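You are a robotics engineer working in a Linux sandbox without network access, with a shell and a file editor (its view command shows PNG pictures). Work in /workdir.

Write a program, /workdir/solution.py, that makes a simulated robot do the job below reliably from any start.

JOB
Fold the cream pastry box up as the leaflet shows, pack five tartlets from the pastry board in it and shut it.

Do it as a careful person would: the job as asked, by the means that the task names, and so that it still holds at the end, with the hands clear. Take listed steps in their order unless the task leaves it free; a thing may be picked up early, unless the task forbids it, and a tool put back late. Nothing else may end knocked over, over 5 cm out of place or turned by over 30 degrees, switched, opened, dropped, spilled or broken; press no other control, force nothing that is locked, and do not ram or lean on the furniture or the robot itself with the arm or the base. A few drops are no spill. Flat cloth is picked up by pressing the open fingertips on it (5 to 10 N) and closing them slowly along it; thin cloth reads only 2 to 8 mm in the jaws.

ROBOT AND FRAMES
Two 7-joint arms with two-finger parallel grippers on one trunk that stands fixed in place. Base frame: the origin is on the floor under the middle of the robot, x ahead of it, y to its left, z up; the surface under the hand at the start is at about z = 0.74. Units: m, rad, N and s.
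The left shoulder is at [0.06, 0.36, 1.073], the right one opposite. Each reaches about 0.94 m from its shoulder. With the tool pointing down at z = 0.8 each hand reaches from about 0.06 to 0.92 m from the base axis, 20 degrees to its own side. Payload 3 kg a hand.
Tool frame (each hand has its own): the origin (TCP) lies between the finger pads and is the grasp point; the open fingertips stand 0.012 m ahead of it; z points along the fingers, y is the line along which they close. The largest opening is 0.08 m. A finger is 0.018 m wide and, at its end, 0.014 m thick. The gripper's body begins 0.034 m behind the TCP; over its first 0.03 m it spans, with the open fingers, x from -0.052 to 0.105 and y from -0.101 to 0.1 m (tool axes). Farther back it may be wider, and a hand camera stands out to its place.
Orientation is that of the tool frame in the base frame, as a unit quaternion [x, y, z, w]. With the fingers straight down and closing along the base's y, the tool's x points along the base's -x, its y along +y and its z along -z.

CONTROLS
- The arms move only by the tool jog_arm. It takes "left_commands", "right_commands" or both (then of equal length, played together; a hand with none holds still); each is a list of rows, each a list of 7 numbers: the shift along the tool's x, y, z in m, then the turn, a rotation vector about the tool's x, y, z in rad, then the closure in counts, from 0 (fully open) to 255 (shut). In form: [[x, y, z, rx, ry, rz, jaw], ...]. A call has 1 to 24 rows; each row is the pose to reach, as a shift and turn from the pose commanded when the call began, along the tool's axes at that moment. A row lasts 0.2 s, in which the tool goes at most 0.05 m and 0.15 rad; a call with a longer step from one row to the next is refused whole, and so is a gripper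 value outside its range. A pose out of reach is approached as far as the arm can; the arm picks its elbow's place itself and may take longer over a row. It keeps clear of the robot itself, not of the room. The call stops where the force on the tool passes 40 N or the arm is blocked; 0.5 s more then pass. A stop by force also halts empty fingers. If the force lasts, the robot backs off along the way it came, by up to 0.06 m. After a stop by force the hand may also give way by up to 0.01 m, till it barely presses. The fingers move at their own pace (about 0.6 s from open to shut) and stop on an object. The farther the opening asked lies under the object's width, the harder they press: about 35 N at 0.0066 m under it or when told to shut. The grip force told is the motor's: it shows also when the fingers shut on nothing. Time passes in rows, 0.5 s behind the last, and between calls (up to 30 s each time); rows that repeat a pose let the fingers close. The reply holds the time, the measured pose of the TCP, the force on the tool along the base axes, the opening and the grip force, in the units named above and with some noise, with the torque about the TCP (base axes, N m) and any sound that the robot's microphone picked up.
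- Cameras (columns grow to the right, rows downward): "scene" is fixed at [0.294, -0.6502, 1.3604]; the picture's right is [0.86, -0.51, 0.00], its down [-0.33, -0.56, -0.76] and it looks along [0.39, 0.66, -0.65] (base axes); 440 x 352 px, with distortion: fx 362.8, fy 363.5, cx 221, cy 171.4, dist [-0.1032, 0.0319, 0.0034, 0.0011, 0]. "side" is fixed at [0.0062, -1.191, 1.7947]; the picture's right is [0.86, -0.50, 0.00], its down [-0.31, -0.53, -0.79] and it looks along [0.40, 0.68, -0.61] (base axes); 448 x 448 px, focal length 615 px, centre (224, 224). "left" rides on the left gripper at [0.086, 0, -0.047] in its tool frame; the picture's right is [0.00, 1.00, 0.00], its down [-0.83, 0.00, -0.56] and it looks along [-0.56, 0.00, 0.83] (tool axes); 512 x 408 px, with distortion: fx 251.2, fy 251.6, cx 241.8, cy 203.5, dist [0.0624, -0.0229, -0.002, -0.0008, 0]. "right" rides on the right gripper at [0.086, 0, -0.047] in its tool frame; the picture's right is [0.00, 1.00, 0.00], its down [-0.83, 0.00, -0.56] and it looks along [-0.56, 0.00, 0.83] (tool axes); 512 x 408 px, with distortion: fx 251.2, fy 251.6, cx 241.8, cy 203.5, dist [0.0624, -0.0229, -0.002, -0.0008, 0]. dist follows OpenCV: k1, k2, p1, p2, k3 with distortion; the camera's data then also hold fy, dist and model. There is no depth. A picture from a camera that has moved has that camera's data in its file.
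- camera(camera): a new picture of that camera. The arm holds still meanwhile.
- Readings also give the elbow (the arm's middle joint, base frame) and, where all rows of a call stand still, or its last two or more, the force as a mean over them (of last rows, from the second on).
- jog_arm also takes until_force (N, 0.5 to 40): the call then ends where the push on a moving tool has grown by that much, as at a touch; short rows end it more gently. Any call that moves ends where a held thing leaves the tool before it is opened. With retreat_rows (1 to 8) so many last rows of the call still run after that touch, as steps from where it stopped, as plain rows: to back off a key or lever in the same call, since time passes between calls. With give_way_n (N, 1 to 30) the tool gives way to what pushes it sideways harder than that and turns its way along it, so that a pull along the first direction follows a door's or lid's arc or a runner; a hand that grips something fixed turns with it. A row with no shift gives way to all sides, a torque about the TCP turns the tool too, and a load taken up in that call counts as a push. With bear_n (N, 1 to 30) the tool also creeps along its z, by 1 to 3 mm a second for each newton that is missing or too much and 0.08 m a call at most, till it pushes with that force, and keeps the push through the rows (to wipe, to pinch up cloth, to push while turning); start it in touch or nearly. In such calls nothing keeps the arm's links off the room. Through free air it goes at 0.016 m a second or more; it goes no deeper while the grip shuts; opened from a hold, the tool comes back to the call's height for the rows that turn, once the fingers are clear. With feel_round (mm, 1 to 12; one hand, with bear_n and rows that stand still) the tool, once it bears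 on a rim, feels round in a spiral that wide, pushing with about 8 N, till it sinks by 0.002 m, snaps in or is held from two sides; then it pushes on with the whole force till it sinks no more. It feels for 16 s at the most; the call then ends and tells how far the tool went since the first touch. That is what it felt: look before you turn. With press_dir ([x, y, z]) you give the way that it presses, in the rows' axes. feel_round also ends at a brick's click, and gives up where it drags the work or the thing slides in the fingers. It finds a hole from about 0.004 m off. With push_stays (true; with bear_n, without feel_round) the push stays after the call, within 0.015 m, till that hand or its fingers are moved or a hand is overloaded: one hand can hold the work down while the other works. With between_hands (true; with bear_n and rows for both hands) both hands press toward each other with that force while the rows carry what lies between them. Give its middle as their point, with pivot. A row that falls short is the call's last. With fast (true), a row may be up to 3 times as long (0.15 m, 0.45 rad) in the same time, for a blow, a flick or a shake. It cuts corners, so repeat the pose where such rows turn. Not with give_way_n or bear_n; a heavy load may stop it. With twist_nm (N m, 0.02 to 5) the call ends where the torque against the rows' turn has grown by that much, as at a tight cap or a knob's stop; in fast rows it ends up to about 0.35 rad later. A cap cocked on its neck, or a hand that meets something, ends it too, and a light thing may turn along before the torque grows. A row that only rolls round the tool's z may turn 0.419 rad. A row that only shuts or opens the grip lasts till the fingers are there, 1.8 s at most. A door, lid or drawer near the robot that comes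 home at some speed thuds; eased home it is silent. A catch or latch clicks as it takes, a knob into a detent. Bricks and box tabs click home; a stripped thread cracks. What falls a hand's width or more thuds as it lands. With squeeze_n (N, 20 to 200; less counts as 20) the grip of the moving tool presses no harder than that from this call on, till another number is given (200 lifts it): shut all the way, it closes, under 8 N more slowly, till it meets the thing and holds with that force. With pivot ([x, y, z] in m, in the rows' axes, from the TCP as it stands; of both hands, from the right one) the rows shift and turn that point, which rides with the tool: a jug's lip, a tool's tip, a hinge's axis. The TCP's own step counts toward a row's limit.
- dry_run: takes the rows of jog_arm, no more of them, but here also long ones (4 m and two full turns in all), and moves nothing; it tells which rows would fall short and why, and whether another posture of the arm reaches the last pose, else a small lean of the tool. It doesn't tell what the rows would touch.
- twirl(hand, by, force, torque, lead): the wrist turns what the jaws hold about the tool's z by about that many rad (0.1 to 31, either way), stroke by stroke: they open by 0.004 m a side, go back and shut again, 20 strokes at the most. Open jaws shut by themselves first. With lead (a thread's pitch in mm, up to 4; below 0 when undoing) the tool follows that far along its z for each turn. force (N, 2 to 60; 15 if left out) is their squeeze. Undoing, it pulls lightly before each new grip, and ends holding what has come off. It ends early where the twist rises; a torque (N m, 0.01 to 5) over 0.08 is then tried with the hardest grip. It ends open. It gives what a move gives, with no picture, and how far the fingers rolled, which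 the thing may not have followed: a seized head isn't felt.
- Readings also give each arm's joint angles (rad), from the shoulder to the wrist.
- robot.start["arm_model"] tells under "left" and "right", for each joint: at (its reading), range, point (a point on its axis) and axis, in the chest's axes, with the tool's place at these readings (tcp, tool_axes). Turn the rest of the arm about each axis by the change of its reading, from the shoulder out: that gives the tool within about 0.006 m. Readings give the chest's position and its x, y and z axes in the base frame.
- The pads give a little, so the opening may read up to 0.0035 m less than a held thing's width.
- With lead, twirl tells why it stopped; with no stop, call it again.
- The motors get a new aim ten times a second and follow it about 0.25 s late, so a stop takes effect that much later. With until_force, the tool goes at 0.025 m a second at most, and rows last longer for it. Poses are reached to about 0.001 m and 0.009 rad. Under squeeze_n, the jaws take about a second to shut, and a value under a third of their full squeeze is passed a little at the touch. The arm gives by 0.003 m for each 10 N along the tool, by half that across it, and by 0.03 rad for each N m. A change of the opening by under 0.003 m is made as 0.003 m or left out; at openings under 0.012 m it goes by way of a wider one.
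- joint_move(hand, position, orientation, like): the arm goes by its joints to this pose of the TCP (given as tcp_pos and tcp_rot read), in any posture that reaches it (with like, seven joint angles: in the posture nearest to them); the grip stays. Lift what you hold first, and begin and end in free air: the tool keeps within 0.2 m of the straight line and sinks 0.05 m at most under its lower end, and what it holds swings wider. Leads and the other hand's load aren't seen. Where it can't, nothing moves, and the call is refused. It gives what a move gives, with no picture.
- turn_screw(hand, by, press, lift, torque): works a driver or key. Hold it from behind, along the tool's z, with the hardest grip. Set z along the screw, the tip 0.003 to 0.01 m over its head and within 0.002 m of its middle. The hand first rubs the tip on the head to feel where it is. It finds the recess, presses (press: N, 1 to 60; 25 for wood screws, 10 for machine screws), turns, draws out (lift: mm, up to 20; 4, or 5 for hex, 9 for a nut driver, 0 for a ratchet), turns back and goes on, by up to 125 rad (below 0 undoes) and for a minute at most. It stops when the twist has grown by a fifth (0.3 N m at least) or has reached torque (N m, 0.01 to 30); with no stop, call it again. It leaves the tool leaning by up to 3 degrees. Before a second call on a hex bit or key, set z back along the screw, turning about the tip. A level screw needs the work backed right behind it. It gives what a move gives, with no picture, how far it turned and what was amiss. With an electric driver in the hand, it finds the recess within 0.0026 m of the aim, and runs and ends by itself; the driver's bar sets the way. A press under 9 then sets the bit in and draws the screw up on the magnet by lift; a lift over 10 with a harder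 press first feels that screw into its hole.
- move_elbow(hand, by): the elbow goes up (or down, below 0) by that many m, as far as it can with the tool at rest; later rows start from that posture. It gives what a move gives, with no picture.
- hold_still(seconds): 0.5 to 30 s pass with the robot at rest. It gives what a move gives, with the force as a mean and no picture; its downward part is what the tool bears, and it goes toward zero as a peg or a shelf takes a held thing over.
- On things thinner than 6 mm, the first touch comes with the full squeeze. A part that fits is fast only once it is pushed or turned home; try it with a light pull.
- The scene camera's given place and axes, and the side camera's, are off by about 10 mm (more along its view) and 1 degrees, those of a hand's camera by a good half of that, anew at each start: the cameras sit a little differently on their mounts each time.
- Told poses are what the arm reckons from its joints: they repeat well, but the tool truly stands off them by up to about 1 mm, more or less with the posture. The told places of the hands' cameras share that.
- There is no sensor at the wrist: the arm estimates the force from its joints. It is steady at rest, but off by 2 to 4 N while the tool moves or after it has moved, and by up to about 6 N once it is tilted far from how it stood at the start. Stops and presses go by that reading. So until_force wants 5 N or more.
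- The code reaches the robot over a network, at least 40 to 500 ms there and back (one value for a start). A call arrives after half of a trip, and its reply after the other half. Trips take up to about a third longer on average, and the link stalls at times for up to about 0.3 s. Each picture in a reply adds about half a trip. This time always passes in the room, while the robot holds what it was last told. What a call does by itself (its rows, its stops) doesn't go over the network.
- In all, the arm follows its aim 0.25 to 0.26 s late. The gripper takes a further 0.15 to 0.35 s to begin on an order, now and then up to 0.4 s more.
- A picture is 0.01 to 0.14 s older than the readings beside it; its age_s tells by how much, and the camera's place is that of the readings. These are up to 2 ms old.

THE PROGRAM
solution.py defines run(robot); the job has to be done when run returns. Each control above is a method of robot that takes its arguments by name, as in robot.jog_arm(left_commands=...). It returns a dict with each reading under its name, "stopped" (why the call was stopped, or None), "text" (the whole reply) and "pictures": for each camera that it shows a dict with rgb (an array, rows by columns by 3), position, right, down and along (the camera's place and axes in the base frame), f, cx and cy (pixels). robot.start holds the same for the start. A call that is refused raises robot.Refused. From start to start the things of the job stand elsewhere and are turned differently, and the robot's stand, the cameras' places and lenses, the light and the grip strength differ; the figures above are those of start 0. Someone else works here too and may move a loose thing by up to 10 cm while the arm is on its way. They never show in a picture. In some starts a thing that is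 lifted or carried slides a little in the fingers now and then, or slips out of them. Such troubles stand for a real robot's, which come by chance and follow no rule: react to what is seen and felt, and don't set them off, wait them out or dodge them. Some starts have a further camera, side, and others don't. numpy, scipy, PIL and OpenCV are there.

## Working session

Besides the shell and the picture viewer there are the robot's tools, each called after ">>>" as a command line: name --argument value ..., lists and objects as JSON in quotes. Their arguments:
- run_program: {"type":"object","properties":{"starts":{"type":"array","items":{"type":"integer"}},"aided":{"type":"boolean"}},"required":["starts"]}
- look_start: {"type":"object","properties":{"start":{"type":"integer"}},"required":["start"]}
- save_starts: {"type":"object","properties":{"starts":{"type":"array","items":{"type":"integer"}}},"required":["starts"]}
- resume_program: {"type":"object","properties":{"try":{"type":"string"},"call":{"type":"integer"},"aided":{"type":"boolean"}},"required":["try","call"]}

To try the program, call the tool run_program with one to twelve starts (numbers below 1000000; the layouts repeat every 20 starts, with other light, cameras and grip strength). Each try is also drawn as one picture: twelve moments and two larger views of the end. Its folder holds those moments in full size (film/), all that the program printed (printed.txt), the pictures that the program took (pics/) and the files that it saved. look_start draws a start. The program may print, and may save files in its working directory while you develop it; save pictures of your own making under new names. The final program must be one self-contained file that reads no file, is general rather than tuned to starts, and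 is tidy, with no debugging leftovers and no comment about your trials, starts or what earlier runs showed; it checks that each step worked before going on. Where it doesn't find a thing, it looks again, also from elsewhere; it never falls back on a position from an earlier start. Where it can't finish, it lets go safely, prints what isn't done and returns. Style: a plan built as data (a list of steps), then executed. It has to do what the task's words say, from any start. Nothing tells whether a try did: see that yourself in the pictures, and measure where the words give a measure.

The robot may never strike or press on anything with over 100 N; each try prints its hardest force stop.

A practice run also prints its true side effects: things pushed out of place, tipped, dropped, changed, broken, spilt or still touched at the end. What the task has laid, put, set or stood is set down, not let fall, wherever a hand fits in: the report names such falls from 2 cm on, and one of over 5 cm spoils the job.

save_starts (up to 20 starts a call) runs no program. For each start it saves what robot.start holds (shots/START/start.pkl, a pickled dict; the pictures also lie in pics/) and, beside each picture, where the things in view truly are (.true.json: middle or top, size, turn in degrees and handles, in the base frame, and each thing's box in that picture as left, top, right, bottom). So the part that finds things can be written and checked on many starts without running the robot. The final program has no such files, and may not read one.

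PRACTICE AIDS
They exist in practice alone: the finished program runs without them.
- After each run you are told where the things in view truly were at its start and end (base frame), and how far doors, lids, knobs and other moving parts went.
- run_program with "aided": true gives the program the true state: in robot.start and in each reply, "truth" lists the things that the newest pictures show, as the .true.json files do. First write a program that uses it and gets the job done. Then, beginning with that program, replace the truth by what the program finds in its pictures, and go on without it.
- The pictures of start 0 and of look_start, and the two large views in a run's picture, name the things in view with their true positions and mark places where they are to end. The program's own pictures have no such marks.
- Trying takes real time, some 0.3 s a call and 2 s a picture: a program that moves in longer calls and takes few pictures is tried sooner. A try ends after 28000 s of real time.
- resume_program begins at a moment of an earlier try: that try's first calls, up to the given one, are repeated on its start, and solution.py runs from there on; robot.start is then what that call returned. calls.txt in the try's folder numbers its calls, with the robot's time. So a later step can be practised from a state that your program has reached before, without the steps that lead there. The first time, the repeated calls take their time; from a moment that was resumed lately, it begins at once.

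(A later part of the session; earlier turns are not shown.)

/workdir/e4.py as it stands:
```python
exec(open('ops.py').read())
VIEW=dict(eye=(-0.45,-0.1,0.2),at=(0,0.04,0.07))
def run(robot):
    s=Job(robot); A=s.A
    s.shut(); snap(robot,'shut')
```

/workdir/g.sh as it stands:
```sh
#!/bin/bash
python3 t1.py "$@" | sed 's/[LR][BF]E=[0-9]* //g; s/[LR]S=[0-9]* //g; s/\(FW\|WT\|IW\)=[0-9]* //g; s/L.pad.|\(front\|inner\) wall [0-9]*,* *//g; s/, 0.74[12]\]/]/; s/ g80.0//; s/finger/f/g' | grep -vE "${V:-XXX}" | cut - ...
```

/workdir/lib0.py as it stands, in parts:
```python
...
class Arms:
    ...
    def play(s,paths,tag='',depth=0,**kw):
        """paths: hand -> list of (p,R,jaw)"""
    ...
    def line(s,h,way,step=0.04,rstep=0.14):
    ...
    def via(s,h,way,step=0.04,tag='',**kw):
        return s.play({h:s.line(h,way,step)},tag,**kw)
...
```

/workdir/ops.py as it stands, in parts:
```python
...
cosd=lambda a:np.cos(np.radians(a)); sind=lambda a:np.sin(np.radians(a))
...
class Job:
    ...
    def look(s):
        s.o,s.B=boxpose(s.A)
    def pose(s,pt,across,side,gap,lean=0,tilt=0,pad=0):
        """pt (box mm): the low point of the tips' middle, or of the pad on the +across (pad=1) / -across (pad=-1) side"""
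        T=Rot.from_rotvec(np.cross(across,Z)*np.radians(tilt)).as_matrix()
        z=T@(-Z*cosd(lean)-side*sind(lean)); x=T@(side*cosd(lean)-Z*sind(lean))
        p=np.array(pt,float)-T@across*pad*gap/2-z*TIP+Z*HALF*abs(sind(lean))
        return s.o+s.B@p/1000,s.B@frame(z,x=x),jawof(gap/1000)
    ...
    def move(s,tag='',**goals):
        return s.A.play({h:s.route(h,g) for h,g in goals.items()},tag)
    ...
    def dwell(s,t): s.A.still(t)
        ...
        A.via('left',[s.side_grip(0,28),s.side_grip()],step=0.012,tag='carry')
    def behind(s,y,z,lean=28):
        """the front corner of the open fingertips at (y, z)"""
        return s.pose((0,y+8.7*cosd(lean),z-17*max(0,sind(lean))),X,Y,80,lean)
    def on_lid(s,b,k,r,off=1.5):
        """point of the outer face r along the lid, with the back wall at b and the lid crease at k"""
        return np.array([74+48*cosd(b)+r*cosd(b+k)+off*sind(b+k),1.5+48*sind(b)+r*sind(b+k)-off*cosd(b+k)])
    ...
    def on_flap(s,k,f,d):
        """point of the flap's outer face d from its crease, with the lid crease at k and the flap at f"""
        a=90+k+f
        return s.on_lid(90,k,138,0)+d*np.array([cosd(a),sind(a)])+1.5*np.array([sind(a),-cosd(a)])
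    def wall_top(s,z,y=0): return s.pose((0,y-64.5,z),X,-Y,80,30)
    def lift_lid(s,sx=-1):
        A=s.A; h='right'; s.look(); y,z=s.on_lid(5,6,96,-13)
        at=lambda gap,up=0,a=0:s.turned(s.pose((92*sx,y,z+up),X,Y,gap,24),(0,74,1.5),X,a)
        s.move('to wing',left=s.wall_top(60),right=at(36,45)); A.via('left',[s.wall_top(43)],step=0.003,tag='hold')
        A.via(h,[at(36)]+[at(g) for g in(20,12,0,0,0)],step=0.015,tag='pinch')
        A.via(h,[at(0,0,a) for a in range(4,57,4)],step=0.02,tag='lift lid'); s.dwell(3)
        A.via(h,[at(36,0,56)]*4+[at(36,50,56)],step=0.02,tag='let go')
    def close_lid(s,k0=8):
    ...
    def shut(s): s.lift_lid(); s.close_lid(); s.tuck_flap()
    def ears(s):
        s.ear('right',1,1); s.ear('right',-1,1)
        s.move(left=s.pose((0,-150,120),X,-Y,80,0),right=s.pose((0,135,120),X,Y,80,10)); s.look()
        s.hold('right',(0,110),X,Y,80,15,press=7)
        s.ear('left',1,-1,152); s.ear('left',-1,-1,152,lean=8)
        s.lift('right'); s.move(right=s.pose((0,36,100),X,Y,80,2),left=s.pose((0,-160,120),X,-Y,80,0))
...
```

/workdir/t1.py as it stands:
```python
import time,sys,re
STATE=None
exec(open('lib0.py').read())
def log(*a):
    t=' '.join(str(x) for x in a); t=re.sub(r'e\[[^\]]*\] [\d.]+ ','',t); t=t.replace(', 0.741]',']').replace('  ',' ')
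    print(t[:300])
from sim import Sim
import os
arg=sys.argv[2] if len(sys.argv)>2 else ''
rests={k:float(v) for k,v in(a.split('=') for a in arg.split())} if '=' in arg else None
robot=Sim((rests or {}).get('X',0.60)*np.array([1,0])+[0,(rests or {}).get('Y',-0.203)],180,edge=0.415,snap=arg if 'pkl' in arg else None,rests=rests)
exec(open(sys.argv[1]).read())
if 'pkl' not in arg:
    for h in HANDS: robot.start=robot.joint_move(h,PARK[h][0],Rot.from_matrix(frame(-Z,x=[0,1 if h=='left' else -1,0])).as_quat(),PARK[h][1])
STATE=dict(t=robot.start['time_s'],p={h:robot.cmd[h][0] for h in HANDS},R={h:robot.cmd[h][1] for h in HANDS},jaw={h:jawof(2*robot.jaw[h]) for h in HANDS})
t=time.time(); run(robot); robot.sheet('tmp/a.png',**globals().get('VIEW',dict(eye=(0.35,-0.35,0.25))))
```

```bash
cd /workdir; python3 - <<'E'
s=open('ops.py').read()
i=s.index('    def lift_lid(s'); j=s.index('    def ears(s)')
s=s[:i]+'''    def close_lid(s,k0=7):
        A=s.A; h='right'; s.look(); f=np.array([sind(32),cosd(32)]); x=-18
        edge=lambda b,e:s.behind(*(s.on_lid(b-k0*0.75,k0,139.5)-f*e),32,x)
        at=lambda k,r:s.behind(*(s.on_lid(90,k,r)+(0,np.clip((k-62)/3.6,0,7.8))),28,x)
        s.move('to lid',left=s.wall_top(60),right=s.behind(325,60,32,x)); A.via('left',[s.wall_top(43)],step=0.003,tag='hold')
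        A.via(h,[s.behind(320,16,32,x),edge(9,14)],step=0.01,tag='under')
        A.via(h,[edge(b,16-(b-9)/12) for b in range(13,59,5)]+[s.behind(*s.on_lid(b-k0*0.75,k0,124),30,x) for b in range(66,91,6)],step=0.02,tag='lid up')
        A.via(h,[at(k,r) for k,r in((10,118),(17,115),(24,114),(30,114))],step=0.02,tag='lid over')
        A.via('left',[s.wall_top(56),s.wall_top(64,-20),s.wall_top(90,-90)],step=0.015,tag='leave')
        A.via(h,[at(k,r) for k,r in((34,116),(38,117),(42,118),(46,118),(50,118),(56,116),(61,114),(64,112))],step=0.006,tag='wings in')
    def tuck_flap(s,f0=50,d=25,end=116,l=12,dy=0,dz=0):
        A=s.A; h='left'; s.look()
        at=lambda p:s.pose((18,p[0]-8.7*cosd(l)+dy,p[1]-17*sind(l)+dz),X,-Y,80,l)
        on=lambda k,f:at(s.on_flap(k,f,d))
        A.via(h,[at(s.on_flap(64,f0,d)+(-40,25)),at(s.on_flap(64,f0,d)+(-8,10)),on(64,f0+10)],step=0.012,tag='on flap')
        A.via('right',[s.behind(40,125,20,-18),s.behind(95,80,15),s.behind(88,36,15),s.behind(76,36,15)],step=0.02,tag='block')
        for k,f in((63,75),(63,90),(63,100),(64,108),(67,end),(70,end),(73,end),(75,end-3)): A.via(h,[on(k,f)],step=0.004,tag=f'flap{k},{f}')
        p=s.on_flap(75,end-3,d)
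        A.via(h,[at((-70,p[1])),at((-82,p[1]+2)),at((-82,100)),at((-35,105))],step=0.008,tag='free')
        for z in(75,62,54,50,48): A.via(h,[s.pose((0,-48,z),X,-Y,80,l)],step=0.004,tag=f'press{z}')
        s.dwell(4)
        A.play({h:A.line(h,[s.pose((0,-48,110),X,-Y,80,l)],0.01),'right':A.line('right',[s.behind(95,38,15),s.behind(110,110,15)],0.012)},'off'); s.dwell(8)
    def shut(s): s.close_lid(); s.tuck_flap()
'''+s[j:]
s=s.replace("def behind(s,y,z,lean=28):","def behind(s,y,z,lean=28,x=0):").replace("return s.pose((0,y+8.7*cosd(lean),z-17*max(0,sind(lean))),X,Y,80,lean)","return s.pose((x,y+8.7*cosd(lean),z-17*max(0,sind(lean))),X,Y,80,lean)")
open('ops.py','w').write(s)
E
LOAD=0.1 ./g.sh e4.py tmp/wings.pkl | sed 's/L.pad.|wall top [0-9]*,* *//g; s/[LR]LW=[89][0-9] //g; s/[LR].\(f\|pad\)b|[a-z ]*[0-9]*,* *//g'
```

```text
state restored
[215.2] to lid l: F[-0. -0. 0.] r: F[ 0. -0. -0.] g80.0 | box [0.589, -0.097] -179.6 t0 BW=8 lid=6 LF=49 {}
[216.9] hold l: F[ 0. -0.2 19.8] | box [0.589, -0.097] -179.6 t0 BW=8 lid=6 LF=49 {}
[219.8] under r: F[-0. -2.1 0.8] | box [0.589, -0.096] -179.6 t0 BW=3 lid=8 LF=63 {R.block|lid flap 1, R.body|lid flap 3}
[223.5] lid up r: F[ 0. -0.9 0.3] | box [0.589, -0.096] -179.6 t0 BW=70 lid=26 LF=49 {R.body|lid flap 2, R.fa|lid 0, R.pada|lid 1, }
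[225.0] lid over r: F[ 0. -0.5 2.2] | box [0.589, -0.096] -179.6 t0 BW=85 lid=36 LF=49 {R.pada|lid 1, }
[227.1] leave l: F[ 0. -0. -0.] | box [0.589, -0.096] -179.6 t0 BW=85 lid=36 LF=49 {R.pada|lid 1, }
[230.8] wings in r: F[-0.  1.  2.9] | box [0.589, -0.095] -179.6 t0 BW=83 lid=71 LF=49 {R.pada|lid 1, R.fa|lid 1, }
[233.3] on flap l: F[-0.  0.7 0.3] | box [0.589, -0.095] -179.6 t0 BW=83 lid=71 LF=52 {R.fa|lid 1, L.pada|lid flap 0, }
[236.2] block r: F[ 0.1 -2.2 0.3] | box [0.589, -0.094] -179.6 t0 BW=87 lid=66 LF=60 {L.pada|lid flap 1, R.pada|back wall 1, }
[237.1] flap63,75 l: F[-0.1 2.6 2.1] | box [0.589, -0.094] -179.6 t0 BW=85 lid=67 LF=69 {R.pada|back wall 2, L.pada|lid flap 2, }
[238.0] flap63,90 l: F[-0.1 4.2 2.6] | box [0.589, -0.094] -179.5 t0 BW=84 lid=68 LF=78 {R.pada|back wall 3, L.pada|lid flap 3, }
[238.9] flap63,100 l: F[-0.2 5.2 2.9] | box [0.589, -0.094] -179.5 t0 BW=83 lid=69 LF=85 {R.pada|back wall 4, L.pada|lid flap 3, }
[239.8] flap64,108 l: F[-0.2 6.1 3.2] | box [0.589, -0.094] -179.5 t0 BW=83 lid=70 LF=91 {R.pada|back wall 4, L.pada|lid flap 4, }
[240.7] flap67,116 l: F[-0.2 6.3 3.1] | box [0.589, -0.094] -179.5 t0 BW=83 lid=71 LF=99 {R.pada|back wall 4, L.pada|lid flap 4, }
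[241.6] flap70,116 l: F[-0.1 6.4 2.8] | box [0.589, -0.094] -179.5 t0 BW=84 lid=74 LF=100 {R.pada|back wall 4, L.pada|lid flap 4, }
[242.5] flap73,116 l: F[-0.2 6.5 2.5] | box [0.589, -0.094] -179.5 t0 BW=85 lid=76 LF=100 {R.pada|back wall 3, L.pada|lid flap 4, }
[243.4] flap75,113 l: F[-0.2 6.3 2.2] | box [0.589, -0.094] -179.5 t0 BW=85 lid=78 LF=99 {R.pada|back wall 3, L.pada|lid flap 4, }
[246.9] free l: F[-0.  0.9 0.2] | box [0.589, -0.056] -179.5 t0 BW=57 lid=47 LF=55 {R.pada|back wall 3, L.pada|lid flap 4, R.block|lid 2, L.block|lid flap 1}
[249.2] press75 l: F[-0. -0. 0.] | box [0.589, -0.056] -179.6 t0 BW=57 lid=48 LF=56 {R.block|lid 2, L.block|lid flap 1}
[250.5] press62 l: F[-0. -0. 0.] | box [0.589, -0.056] -179.6 t0 BW=57 lid=48 LF=56 {R.block|lid 1}
[251.6] press54 l: F[-0. -0. 0.] | box [0.589, -0.056] -179.6 t0 BW=57 lid=48 LF=56 {R.block|lid 1}
[252.5] press50 l: F[-0. -0. 0.] | box [0.589, -0.056] -179.6 t0 BW=57 lid=48 LF=56 {R.block|lid 1}
[253.2] press48 l: F[-0. -0. 0.] | box [0.589, -0.056] -179.6 t0 BW=57 lid=48 LF=56 {R.block|lid 1}
[253.8] still L [-0.0, -0.0, 0.0] R [0.0, -0.5, 0.3] box [0.589, -0.056] -179.6 t0 BW=57 lid=48 LF=56 WT=85
[256.1] off l: F[-0. 0. -0.] r: F[-0. 0. -0.] g80.0 | box [0.589, -0.056] -179.6 t0 BW=47 lid=41 LF=56 {R.block|lid 0}
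[256.7] still L [-0.0, 0.0, 0.0] R [0.0, 0.0, 0.0] box [0.589, -0.056] -179.6 t0 BW=47 lid=41 LF=56 WT=85
```

```bash
cd /workdir && ls && wc -l *.py && cat ops.py
```

```text
cfg.py
clr.py
e.py
e2.py
e3.py
e4.py
e5.py
f.sh
g.sh
kin.py
lib0.py
mk.py
ops.py
pics
runs
shots
show.sh
sim.py
solution.py
start0
state.txt
t1.py
tk.py
tmp
tools.py
x.py
   20 cfg.py
    6 clr.py
    5 e.py
    5 e2.py
    3 e3.py
    5 e4.py
    4 e5.py
   83 kin.py
  108 lib0.py
   11 mk.py
  272 ops.py
  174 sim.py
  374 solution.py
   16 t1.py
   25 tk.py
   22 tools.py
   20 x.py
 1153 total
X=np.array([1.,0,0]); Y=np.array([0,1.,0])
cosd=lambda a:np.cos(np.radians(a)); sind=lambda a:np.sin(np.radians(a))
TIP,HALF=12.0,8.5
PARK={'right':((0.62,-0.42,0.92),[-1.25,0.65,1.22,2.11,-0.78,0.94,-1.16]),'left':((0.60,0.06,0.92),[-0.19,0.52,0.75,1.93,-0.46,0.87,-0.77])}
class Job:
    def __init__(s,robot):
        s.A=Arms(robot); s.look()
    def look(s):
        s.o,s.B=boxpose(s.A)
    def pose(s,pt,across,side,gap,lean=0,tilt=0,pad=0):
        """pt (box mm): the low point of the tips' middle, or of the pad on the +across (pad=1) / -across (pad=-1) side"""
        T=Rot.from_rotvec(np.cross(across,Z)*np.radians(tilt)).as_matrix()
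        z=T@(-Z*cosd(lean)-side*sind(lean)); x=T@(side*cosd(lean)-Z*sind(lean))
        p=np.array(pt,float)-T@across*pad*gap/2-z*TIP+Z*HALF*abs(sind(lean))
        return s.o+s.B@p/1000,s.B@frame(z,x=x),jawof(gap/1000)
    def az(s,h,R):
        a=np.degrees(np.arctan2(R[1,0],R[0,0])); lo=70 if h=='right' else -70
        return (a-lo)%360+lo
    def route(s,h,goal,safe=0.86):
        A=s.A; p0,R0=A.p[h],A.R[h]; p,R,j=goal
        a=np.array([*p0[:2],max(p0[2],safe)]); b=np.array([*p[:2],max(p[2],safe)])
        way=[(a,R0,A.jaw[h])] if a[2]>p0[2]+1e-4 else []
        a0,a1=s.az(h,R0),s.az(h,R)
        if abs(a1-a0)>120: m=(a0+a1)/2; way.append(((a+b)/2,frame(-Z,x=[cosd(m),sind(m),0]),j))
        return A.line(h,way+[(b,R,j),(p,R,j)],0.045)
    def move(s,tag='',**goals):
        return s.A.play({h:s.route(h,g) for h,g in goals.items()},tag)
    def park(s,h):
        return (np.array(PARK[h][0]),frame(-Z,x=[0,1 if h=='left' else -1,0]),0)
    def home(s,h):
        A=s.A; p,R,_=s.park(h)
        A.last=A.r.joint_move(hand=h,position=p.tolist(),orientation=Rot.from_matrix(R).as_quat().tolist(),like=PARK[h][1]); A.note(A.last); A.sync(h); A.keep()
        log('home',h,A.last[h+'_joint angles'],A.last[h+'_tcp_pos'])
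    def hold(s,h,xy,across,side,gap,lean,press=10):
        A=s.A
        s.move('to hold',**{h:s.pose((*xy,9),across,side,gap,lean)})
        A.via(h,[s.pose((*xy,3-press),across,side,gap,lean)],step=0.003,tag='hold')
    def brace(s,h,u,d=7):
        s.A.go(h,s.A.p[h]+s.B@u*d/1000,step=0.004,tag='brace'); s.look()
    def lift(s,h,dz=0.012):
        s.A.go(h,s.A.p[h]+Z*(dz+0.01),step=0.008,tag='lift')
    def angle(s,name,default=None):
        A=s.A
        if name in A.fresh: return A.parts[name]['now']
        log('no truth for',name); return default
    def err(s,h): return s.B.T@(np.array(s.A.last[h+'_tcp_pos'])-s.A.p[h])*1000
    def dwell(s,t): s.A.still(t)
    def seat(s,h,at,u,r,z,give):
        """pad against the edge at r until the arm gives by `give`; returns the depth"""
        A=s.A; e=s.err(h); z-=e[2]; d=give+1
        A.via(h,[at(r+5,max(z,0)+3),at(r+4,z),at(r-d,z-1)],step=0.003,tag='in')
        for k in range(3):
            miss=give-(s.err(h)-e)@u
            if abs(miss)<0.7: break
            d+=miss*1.4; A.via(h,[at(r-d,z-1)],step=0.003,tag='in+')
        return d,e
    def crack(s,h,name,hinge,u,side,L,give=4.3,top=25,lean=0):
        A=s.A; hinge=np.array([*hinge,0.])
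        at=lambda r,z:s.pose(hinge+u*r+Z*z,u,side,80,lean,-2.5,pad=1)
        s.move('to edge',**{h:at(L+8,8)})
        for z in (-1.2,-2,0.8,-1.2,-2):
            s.look(); d,e=s.seat(h,at,u,L,z,give)
            cuts=np.linspace(0,top,1+round(L*top/900)+0)
            for a,b in zip(cuts,cuts[1:]):
                A.via(h,[at(L*cosd(t)-d-min(1,t/10),L*sind(t)-e[2]) for t in np.linspace(a,b,7)[1:]],tag=f'arc{b:.0f}')
                held=(s.err(h)-e)@u
                if held<1.2: break
                d+=np.clip(give-held,-1.5,1.5)
            if held>1.2: s.dwell(2)
            A.via(h,[at(L+6,L*sind(top)-8),at(L+8,8)],step=0.01,tag='release')
            if held>1.2: return True
        raise SystemExit
    def raise_panel(s,h,name,hinge,u,side,L,lean=20,give=4,top=50,gap=80,over=False):
        A=s.A; hinge=np.array([*hinge,0.]); s.look(); rest=0 if over else s.angle(name,8)
        at=lambda r,z:s.pose(hinge+u*r+Z*z,u,side,gap,lean,-12 if over else -2.5,pad=1)
        (s.move('to edge',**{h:at(L+8,8)}) if over else A.via(h,[at(L+8,8)],tag='regrip')); z=-6 if over else max(2.5,L*sind(rest)-7)
        d,e=s.seat(h,at,u,L*cosd(rest),z,give)
        A.via(h,[at(L*cosd(t)-d*np.clip((60-t)/35,0.25,1),z+L*(sind(t)-sind(rest))-e[2]) for t in np.linspace(rest,top,int(L/8)+3)[1:]],tag=f'arc{top}')
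        s.look()
    def push_panel(s,h,hinge,u,side,L,start,end,lean=20):
        A=s.A; hinge=np.array([*hinge,0.]); r=L-9; s.look()
        at=lambda r,z:s.pose(hinge+u*r+Z*z,u,side,80,lean,-2.5,pad=1)
        s.move('to push',**{h:at(L+4,L*sind(start)+4)})
        A.via(h,[at(L+3,L*sind(start)-11)]+[at(L*cosd(t)+1.5-max(0,60-t)/10,L*sind(t)-9) if t<=90 else at(r*cosd(t)+1.5*sind(t),1.5+r*sind(t)-1.5*cosd(t)) for t in np.linspace(start,end,int((end-start)/6))],step=0.008,tag=f'push{end}')
        s.dwell(6)
        A.via(h,[at(r*cosd(end)+8,r*sind(end)+10),at(4,L+2),at(22,L+14)],step=0.012,tag='off')
    def sides(s):
        A=s.A; s.look(); s.hold('left',(0,-40),X,-Y,80,22,12)
        for sx in (1,-1):
            n='right side' if sx>0 else 'left side'
            s.brace('left',X*sx,6 if sx>0 else 9)
            if sx<0: s.crack('right',n,(96.5*sx,22),X*sx,Y,48,lean=3)
            s.raise_panel('right',n,(96.5*sx,22),X*sx,Y,48,10,top=72,over=sx>0); s.dwell(3)
            A.via(h:='right',[(A.p[h]+s.B@X*sx*0.03,),(A.p[h]+s.B@X*sx*0.03+Z*0.03,)],step=0.012,tag='release')
        s.move(right=s.pose((0,60,120),X,Y,80,20)); s.lift('left'); s.look(); s.hold('left',(0,-108),X,-Y,80,20,10)
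        for sx in (-1,1): s.push_panel('right',(96.5*sx,-20),X*sx,Y,48,36,139,20)
    def ear(s,h,sx,sy,end=154,lean=0,z=18):
        """the outer finger sweeps the ear round; then the jaws press it toward its side wall"""
        A=s.A; u=X*sx; side=Y*sy
        at=lambda x,y,gap=60,pad=1,z=z:s.pose((sx*x,sy*y,z),u,side,gap,lean,0,pad=pad)
        corner=lambda f,r:(98-r*sind(f)+1.5*cosd(f),79.7+r*cosd(f)+1.5*sind(f))
        sweep=lambda f:at(*corner(f,42+6*f/90)) if f<=90 else at(*np.add(corner(f,34),(-14,0)))
        def press(f,room):
            x,y=corner(f,np.interp(f,(90,135),(32,41))); x+=min(1.5,room/4-1.5)
            return at(x,y,98-x+room,-1)
        s.look(); s.move('to ear',**{h:at(114,121.7,z=40)})
        A.via(h,[at(114,121.7)]+[sweep(f) for f in(*range(0,91,15),105,120,132)],step=0.009,tag='ear sweep'); s.dwell(1.5)
        A.via(h,[at(52,85),at(45,112),at(66,122,54,-1),at(66,100,54,-1)],step=0.025,tag='change')
        A.via(h,[press(*v) for v in((90,22),(105,20),(120,17),(135,12),(145,6),(end,0),(end,0))],step=0.009,tag='ear press'); s.dwell(6)
        A.via(h,[press(*v) for v in((145,8),(130,14),(110,20),(90,22),(78,22))]+[(press(78,22)[0]+Z*0.055,)],step=0.015,tag='ear off')
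    def yaw(s): return np.degrees(np.arctan2(s.B[1,0],s.B[0,0]))%360
    def drag(s,d):
        A=s.A; h='right'; d=np.array([*d,0.]); b=s.B.T
        s.hold(h,(b@(-d*1000*0.12))[:2],b@X,b@-Y,80,20,press=4)
        A.play({h:A.line(h,[(A.p[h]+d/0.82,)],0.006)},'drag')
        s.lift(h); s.look()
    def swing(s,a):
        A=s.A; h='right'; sx=np.sign(a); u=X*sx
        at=lambda r,z:s.pose((sx*r,215,z),u,Y,80,10,-2.5,pad=1)
        s.move('to swing',**{h:at(141,10)})
        A.via(h,[at(140,4),at(139,1.3),at(132,1.3)],step=0.003,tag='in')
        c=s.o+s.B@np.array([0,-0.04,0]); p,R=A.p[h],A.R[h]
        A.play({h:[(c+rz(t)@(p-c),rz(t)@R,0) for t in np.linspace(0,a,int(abs(a)/2)+2)[1:]]},'swing')
        A.via(h,[(A.p[h]+rz(a)@s.B@u*0.005,),(A.p[h]+rz(a)@s.B@u*0.005+Z*0.02,)],step=0.01,tag='off'); s.look()
    def place(s,goal=(0.60,-0.205)):
        for k in range(8):
            d=np.array(goal)-s.o[:2]; a=180-s.yaw(); n=np.linalg.norm(d); log('place',d,a)
            if n>(0.012 if abs(a)<3 else 0.03): s.drag(d*min(1,0.16/n))
            elif abs(a)>=3: s.swing(np.clip(a,-35,35))
            else: break
        s.move(right=s.park('right'))
    def pinch(s,h,sx,y,side,lean=15,r=27,ang=78):
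        """take a side wall; at(ang, up, gap) is the hold with the wall at that angle and its foot lifted by up"""
        A=s.A; s.look(); at=lambda ang,up=0,g=0,r=r:s.pose((sx*(96.5+r*cosd(ang)-up*up/386),y,1.5+r*sind(ang)+up),X*sx,side,g,lean,ang-90)
        s.move('to pinch',**{h:at(ang,0,44,70)})
        A.via(h,[at(ang,0,44)],step=0.015,tag='down'); A.play({h:[at(ang,0,g) for g in(30,20,12,0,0,0)]},'pinch')
        return at
    def front_up(s,shift=0.07):
        A=s.A; h='left'; grip=s.pinch('right',-1,45,Y,20); up=50
        at=lambda y,z,l=22:s.pose((-62,y-8.7*cosd(l),z-17*sind(l)),X,-Y,12,l)
        A.play({'right':[grip(78+12*k/6,up*k/6) for k in range(1,7)],h:s.route(h,at(-188,60))},'tip up')
        A.via(h,[at(-186,26),at(-170.5,26)],step=0.01,tag='under')
        A.play({'right':[grip(90-16*k/8,up*(1-k/8)) for k in range(1,9)],h:[at(-170.5+13*(k/8)**1.6,26+k/2) for k in range(1,9)]},'lower')
        r=lambda t:89-t/18
        for ts in((24,28,32,36),(42,48,56,64),(72,80,86)):
            A.via(h,[at(-74-(r(t)*cosd(t)+1.5*sind(t)),1.5+r(t)*sind(t)) for t in ts],step=0.012,tag='wall up')
        s.dwell(3)
        A.via(h,[at(-125,72),at(-170,72),at(-175,110)],step=0.012,tag='release')
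        s.o=s.o-s.B@Y*shift
        A.play({'right':A.line('right',[grip(74)],0.012),h:A.line(h,[at(-175,110)],0.012)},'shift')
        return grip
    def chain(s,f,w,i,r):
        """point on the outer face, r along the inner wall, and its direction"""
        p=np.array([-74,1.5])
        for L,a in((48,f),(7,f+w),(r,f+w+i)): p=p+L*np.array([-cosd(a),sind(a)])
        return p-1.5*np.array([sind(a),cosd(a)]),a
    def tuck(s,grip,x=53,dy=0,dz=0,rep=lambda t:0):
        A=s.A; h='left'; s.o=s.o+0*Z
        at=lambda y,z,gap,t=0:s.pose((x,y+dy,z+dz),Y,X,gap,0,t,pad=1)
        def back(y,z,t,gap=12): return at(y-14*cosd(t),z-14*sind(t),gap,t)
        s.move('to tuck',left=back(-168,48,22))
        A.via(h,[back(-155,50,22),back(-140,62,22),back(-125,74,22),back(-108,84,22)],step=0.008,tag='raise'); rep('raise')
        A.play({'right':A.line('right',[grip(90)],0.01),h:[back(-108+3*k,84+k,22) for k in range(1,4)]},'side'); rep('side')
        for f,w,t in((90,0,22),(90,20,18),(90,40,12),(90,60,6),(90,80,0)):
            p,a=s.chain(f,w,0,36); A.via(h,[back(*p,t,12+max(0,w-20)/2)],step=0.006,tag=f'roll{w}'); rep(w)
        for i in(10,25,40,55):
            p,a=s.chain(90,90,i,36); y=p[0]-(6 if i<20 else 0); A.via(h,[at(y,p[1],y+76.5)]*2,step=0.005,tag=f'down{i}'); rep(90+i)
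    def squeeze(s,x=53,dy=0,dz=0,rep=lambda t:0,way=((-49,12,27),(-52,8,24),(-57,8,19),(-62,9,13),(-66,10,8),(-70.5,10,0),(-70.5,10,0),(-66.5,9,8),(-65.5,8,10),(-64,8,13),(-56,10,29))):
        A=s.A; h='left'
        at=lambda y,z,gap,t=0:s.pose((x,y+dy,z+dz),Y,X,gap,0,t,pad=1)
        for w in way: A.via(h,[at(*w)]*2,step=0.004,tag=f'squeeze{w}'); rep(w)
        A.via(h,[at(-56,80,29)],step=0.02,tag='up'); rep('up')
    def turned(s,g,c,axis,a,d=(0,0,0)):
        """pose g turned by a degrees about the box-frame axis through c, then shifted by d"""
        T=Rot.from_rotvec(s.B@axis*np.radians(a)).as_matrix(); c=s.o+s.B@np.array(c)/1000
        return c+T@(g[0]-c)+s.B@np.array(d)/1000,T@g[1],g[2]
    def side_grip(s,gap=0,z=24,lean=30): return s.pose((96.5,-33,z),X,-Y,gap,lean)
    def take_side(s):
        A=s.A; s.look(); s.move(left=s.side_grip(36,72)); A.via('left',[s.side_grip(36)]+[s.side_grip(g) for g in(20,12,0,0,0)],step=0.015,tag='take')
    def free_side(s):
        s.A.via('left',[s.side_grip(24,22)]*4+[s.pose((96.5,y,z),X,-Y,24,30) for y,z in((-52,60),(-80,70),(-190,110))],step=0.02,tag='let go')
    def carry(s,goal,yaw=180):
        A=s.A; A.go('left',A.p['left']+Z*0.004,tag='up'); s.o=np.array([*goal,s.o[2]]); s.B=rz(yaw)
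        A.via('left',[s.side_grip(0,28),s.side_grip()],step=0.012,tag='carry')
    def behind(s,y,z,lean=28,x=0):
        """the front corner of the open fingertips at (y, z)"""
        return s.pose((x,y+8.7*cosd(lean),z-17*max(0,sind(lean))),X,Y,80,lean)
    def on_lid(s,b,k,r,off=1.5):
        """point of the outer face r along the lid, with the back wall at b and the lid crease at k"""
        return np.array([74+48*cosd(b)+r*cosd(b+k)+off*sind(b+k),1.5+48*sind(b)+r*sind(b+k)-off*cosd(b+k)])
    def lid_up(s,L,k0=0,top=40):
        A=s.A; h='right'; f=np.array([sind(28),cosd(28)])
        tip=lambda a:s.turned(s.side_grip(),(0,-75.5,0),X,a)
        edge=lambda b,e:s.behind(*(s.on_lid(b,k0,L)-f*e))
        y,z=s.on_lid(9-k0*0.75,k0,L)-f*24
        A.play({'left':[tip(a) for a in np.linspace(0,9,5)],h:s.route(h,s.behind(y+35,40))},'tip')
        A.via(h,[s.behind(y+30,z),s.behind(y,z)],step=0.008,tag='under')
        A.play({'left':[tip(a) for a in np.linspace(8,0,9)]+[s.side_grip(0,22),s.side_grip(0,20)]},'catch')
        A.via(h,[edge(b-k0*0.75,24-(b-9)/5) for b in range(12,63,5)],step=0.02,tag='lid up')
        A.via(h,[s.behind(*s.on_lid(b-k0*0.75,k0,L-14)) for b in range(66,91,6)],step=0.02,tag='lid up')
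        A.via(h,[s.behind(*s.on_lid(90,k,L-14)) for k in np.linspace(max(k0,8),top,6)],step=0.02,tag='lid over')
    def lid_back(s):
        A=s.A; h='right'; s.dwell(2)
        front=lambda b,k,r=160:s.behind(*(s.on_lid(b,k,r,-1.5)-(17,0)),0)
        A.via(h,[s.behind(*s.on_lid(b,k,164)) for b,k in((90,25),(75,20),(55,18),(40,18))]+[s.behind(225,240,0),s.behind(90,255,0),front(62,22)],step=0.035,tag='round')
        A.via(h,[front(b,k) for b,k in((52,18),(42,15),(32,12),(22,9),(12,6),(4,4),(0,2),(0,0.5))],step=0.03,tag='lid back'); s.dwell(3)
        A.via(h,[front(b,k) for b,k in((0,6),(6,14),(10,24))],step=0.03,tag='off')
    def hold_lid(s,x,y,z): return s.pose((x,y,z),X,-Y,80,22)
    def wing(s,sx,end=162):
        A=s.A; h='right'; u=X*sx; L=40; r=31; hold=lambda z:s.hold_lid(-24*sx,156,z)
        at=lambda r,z,t=0,l=12:s.pose((sx*(92+r),226,z),u,Y,80,l,t,pad=1)
        lean=lambda t:24*np.clip((85-t)/50,0,1)
        arc=lambda t:at(L*cosd(t)+1.5*sind(t)-8*sind(lean(t))-lean(t)/10,1.5+L*sind(t)-8*cosd(lean(t)),-lean(t)) if t<=90 else at(r*cosd(t)+1.5*sind(t),1.5+r*sind(t)-1.5*cosd(t))
        s.move('to wing',left=hold(40),right=at(L+18,30,-24)); A.via(h,[at(L+10,8,-24),arc(19)],step=0.008,tag='under')
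        A.play({'left':A.line('left',[hold(19)],0.008)+[hold(z) for z in range(16,-8,-3)]},'catch')
        A.via(h,[arc(t) for t in range(25,91,5)],step=0.008,tag='wing up')
        A.via(h,[arc(t) for t in np.linspace(98,end,9)],step=0.008,tag='wing over'); s.dwell(6)
        A.via(h,[at(r*cosd(end)+8,r*sind(end)+10),at(4,L+2),at(22,L+14)],step=0.012,tag='off')
        A.via('left',[hold(40)],step=0.008,tag='lift')
    def flap(s,end=100):
        A=s.A; h='right'; L=40; r=31; hold=lambda z:s.hold_lid(20,176,z)
        at=lambda r,z,l=24:s.pose((-20,260+r+8.7*cosd(l),z-17*sind(l)),X,Y,12,l)
        arc=lambda t:at(L*cosd(t)+1.5*sind(t)-4-np.clip(80-t,0,45)/12,1.5+L*sind(t)-9) if t<=66 else at(r*cosd(t)+1.5*sind(t),1.5+r*sind(t)-1.5*cosd(t))
        s.move('to flap',left=hold(45),right=at(L+14,50)); A.via(h,[at(L+12,13),arc(30)],step=0.008,tag='under')
        A.play({'left':A.line('left',[hold(22)],0.008)+[hold(z) for z in range(19,-8,-3)]},'catch')
        A.via(h,[arc(t) for t in np.linspace(36,end,12)],step=0.008,tag='flap up'); s.dwell(4)
        A.via(h,[at(25,35),at(35,60)],step=0.012,tag='off')
        A.via('left',[hold(45)],step=0.008,tag='lift')
    def on_flap(s,k,f,d):
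        """point of the flap's outer face d from its crease, with the lid crease at k and the flap at f"""
        a=90+k+f
        return s.on_lid(90,k,138,0)+d*np.array([cosd(a),sind(a)])+1.5*np.array([sind(a),-cosd(a)])
    def wall_top(s,z,y=0): return s.pose((0,y-64.5,z),X,-Y,80,30)
    def close_lid(s,k0=7):
        A=s.A; h='right'; s.look(); f=np.array([sind(32),cosd(32)]); x=-18
        edge=lambda b,e:s.behind(*(s.on_lid(b-k0*0.75,k0,139.5)-f*e),32,x)
        at=lambda k,r:s.behind(*(s.on_lid(90,k,r)+(0,np.clip((k-62)/3.6,0,7.8))),28,x)
        s.move('to lid',left=s.wall_top(60),right=s.behind(325,60,32,x)); A.via('left',[s.wall_top(43)],step=0.003,tag='hold')
        A.via(h,[s.behind(320,16,32,x),edge(9,14)],step=0.01,tag='under')
        A.via(h,[edge(b,16-(b-9)/12) for b in range(13,59,5)]+[s.behind(*s.on_lid(b-k0*0.75,k0,124),30,x) for b in range(66,91,6)],step=0.02,tag='lid up')
        A.via(h,[at(k,r) for k,r in((10,118),(17,115),(24,114),(30,114))],step=0.02,tag='lid over')
        A.via('left',[s.wall_top(56),s.wall_top(64,-20),s.wall_top(90,-90)],step=0.015,tag='leave')
        A.via(h,[at(k,r) for k,r in((34,116),(38,117),(42,118),(46,118),(50,118),(56,116),(61,114),(64,112))],step=0.006,tag='wings in')
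    def tuck_flap(s,f0=50,d=25,end=116,l=12,dy=0,dz=0):
        A=s.A; h='left'; s.look()
        at=lambda p:s.pose((18,p[0]-8.7*cosd(l)+dy,p[1]-17*sind(l)+dz),X,-Y,80,l)
        on=lambda k,f:at(s.on_flap(k,f,d))
        A.via(h,[at(s.on_flap(64,f0,d)+(-40,25)),at(s.on_flap(64,f0,d)+(-8,10)),on(64,f0+10)],step=0.012,tag='on flap')
        A.via('right',[s.behind(40,125,20,-18),s.behind(95,80,15),s.behind(88,36,15),s.behind(76,36,15)],step=0.02,tag='block')
        for k,f in((63,75),(63,90),(63,100),(64,108),(67,end),(70,end),(73,end),(75,end-3)): A.via(h,[on(k,f)],step=0.004,tag=f'flap{k},{f}')
        p=s.on_flap(75,end-3,d)
        A.via(h,[at((-70,p[1])),at((-82,p[1]+2)),at((-82,100)),at((-35,105))],step=0.008,tag='free')
        for z in(75,62,54,50,48): A.via(h,[s.pose((0,-48,z),X,-Y,80,l)],step=0.004,tag=f'press{z}')
        s.dwell(4)
        A.play({h:A.line(h,[s.pose((0,-48,110),X,-Y,80,l)],0.01),'right':A.line('right',[s.behind(95,38,15),s.behind(110,110,15)],0.012)},'off'); s.dwell(8)
    def shut(s): s.close_lid(); s.tuck_flap()
    def ears(s):
        s.ear('right',1,1); s.ear('right',-1,1)
        s.move(left=s.pose((0,-150,120),X,-Y,80,0),right=s.pose((0,135,120),X,Y,80,10)); s.look()
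        s.hold('right',(0,110),X,Y,80,15,press=7)
        s.ear('left',1,-1,152); s.ear('left',-1,-1,152,lean=8)
        s.lift('right'); s.move(right=s.pose((0,36,100),X,Y,80,2),left=s.pose((0,-160,120),X,-Y,80,0))
    def click(s):
        A=s.A; at=lambda g,r:s.pose((-96.5,45,1.5+r),-X,Y,g,20,0)
        A.via('right',[at(30,27)]*3+[at(30,80),s.pose((-60,200,120),X,Y,80,10)],step=0.02,tag='let go'); s.look()
        at=lambda z:s.pose((0,-69,z),X,-Y,80,0)
        s.move(left=at(58)); A.via('left',[at(42)],step=0.002,tag='press'); A.via('left',[at(60),at(100)],step=0.01,tag='off')
    def tray(s): grip=s.front_up(); s.tuck(grip); s.squeeze(); s.click()
    def lid(s):
        s.take_side(); s.carry((0.59,-0.10)); s.lid_up(178); s.lid_back(); s.free_side()
        for sx in(-1,1): s.look(); s.wing(sx)
        s.look(); s.flap()
```

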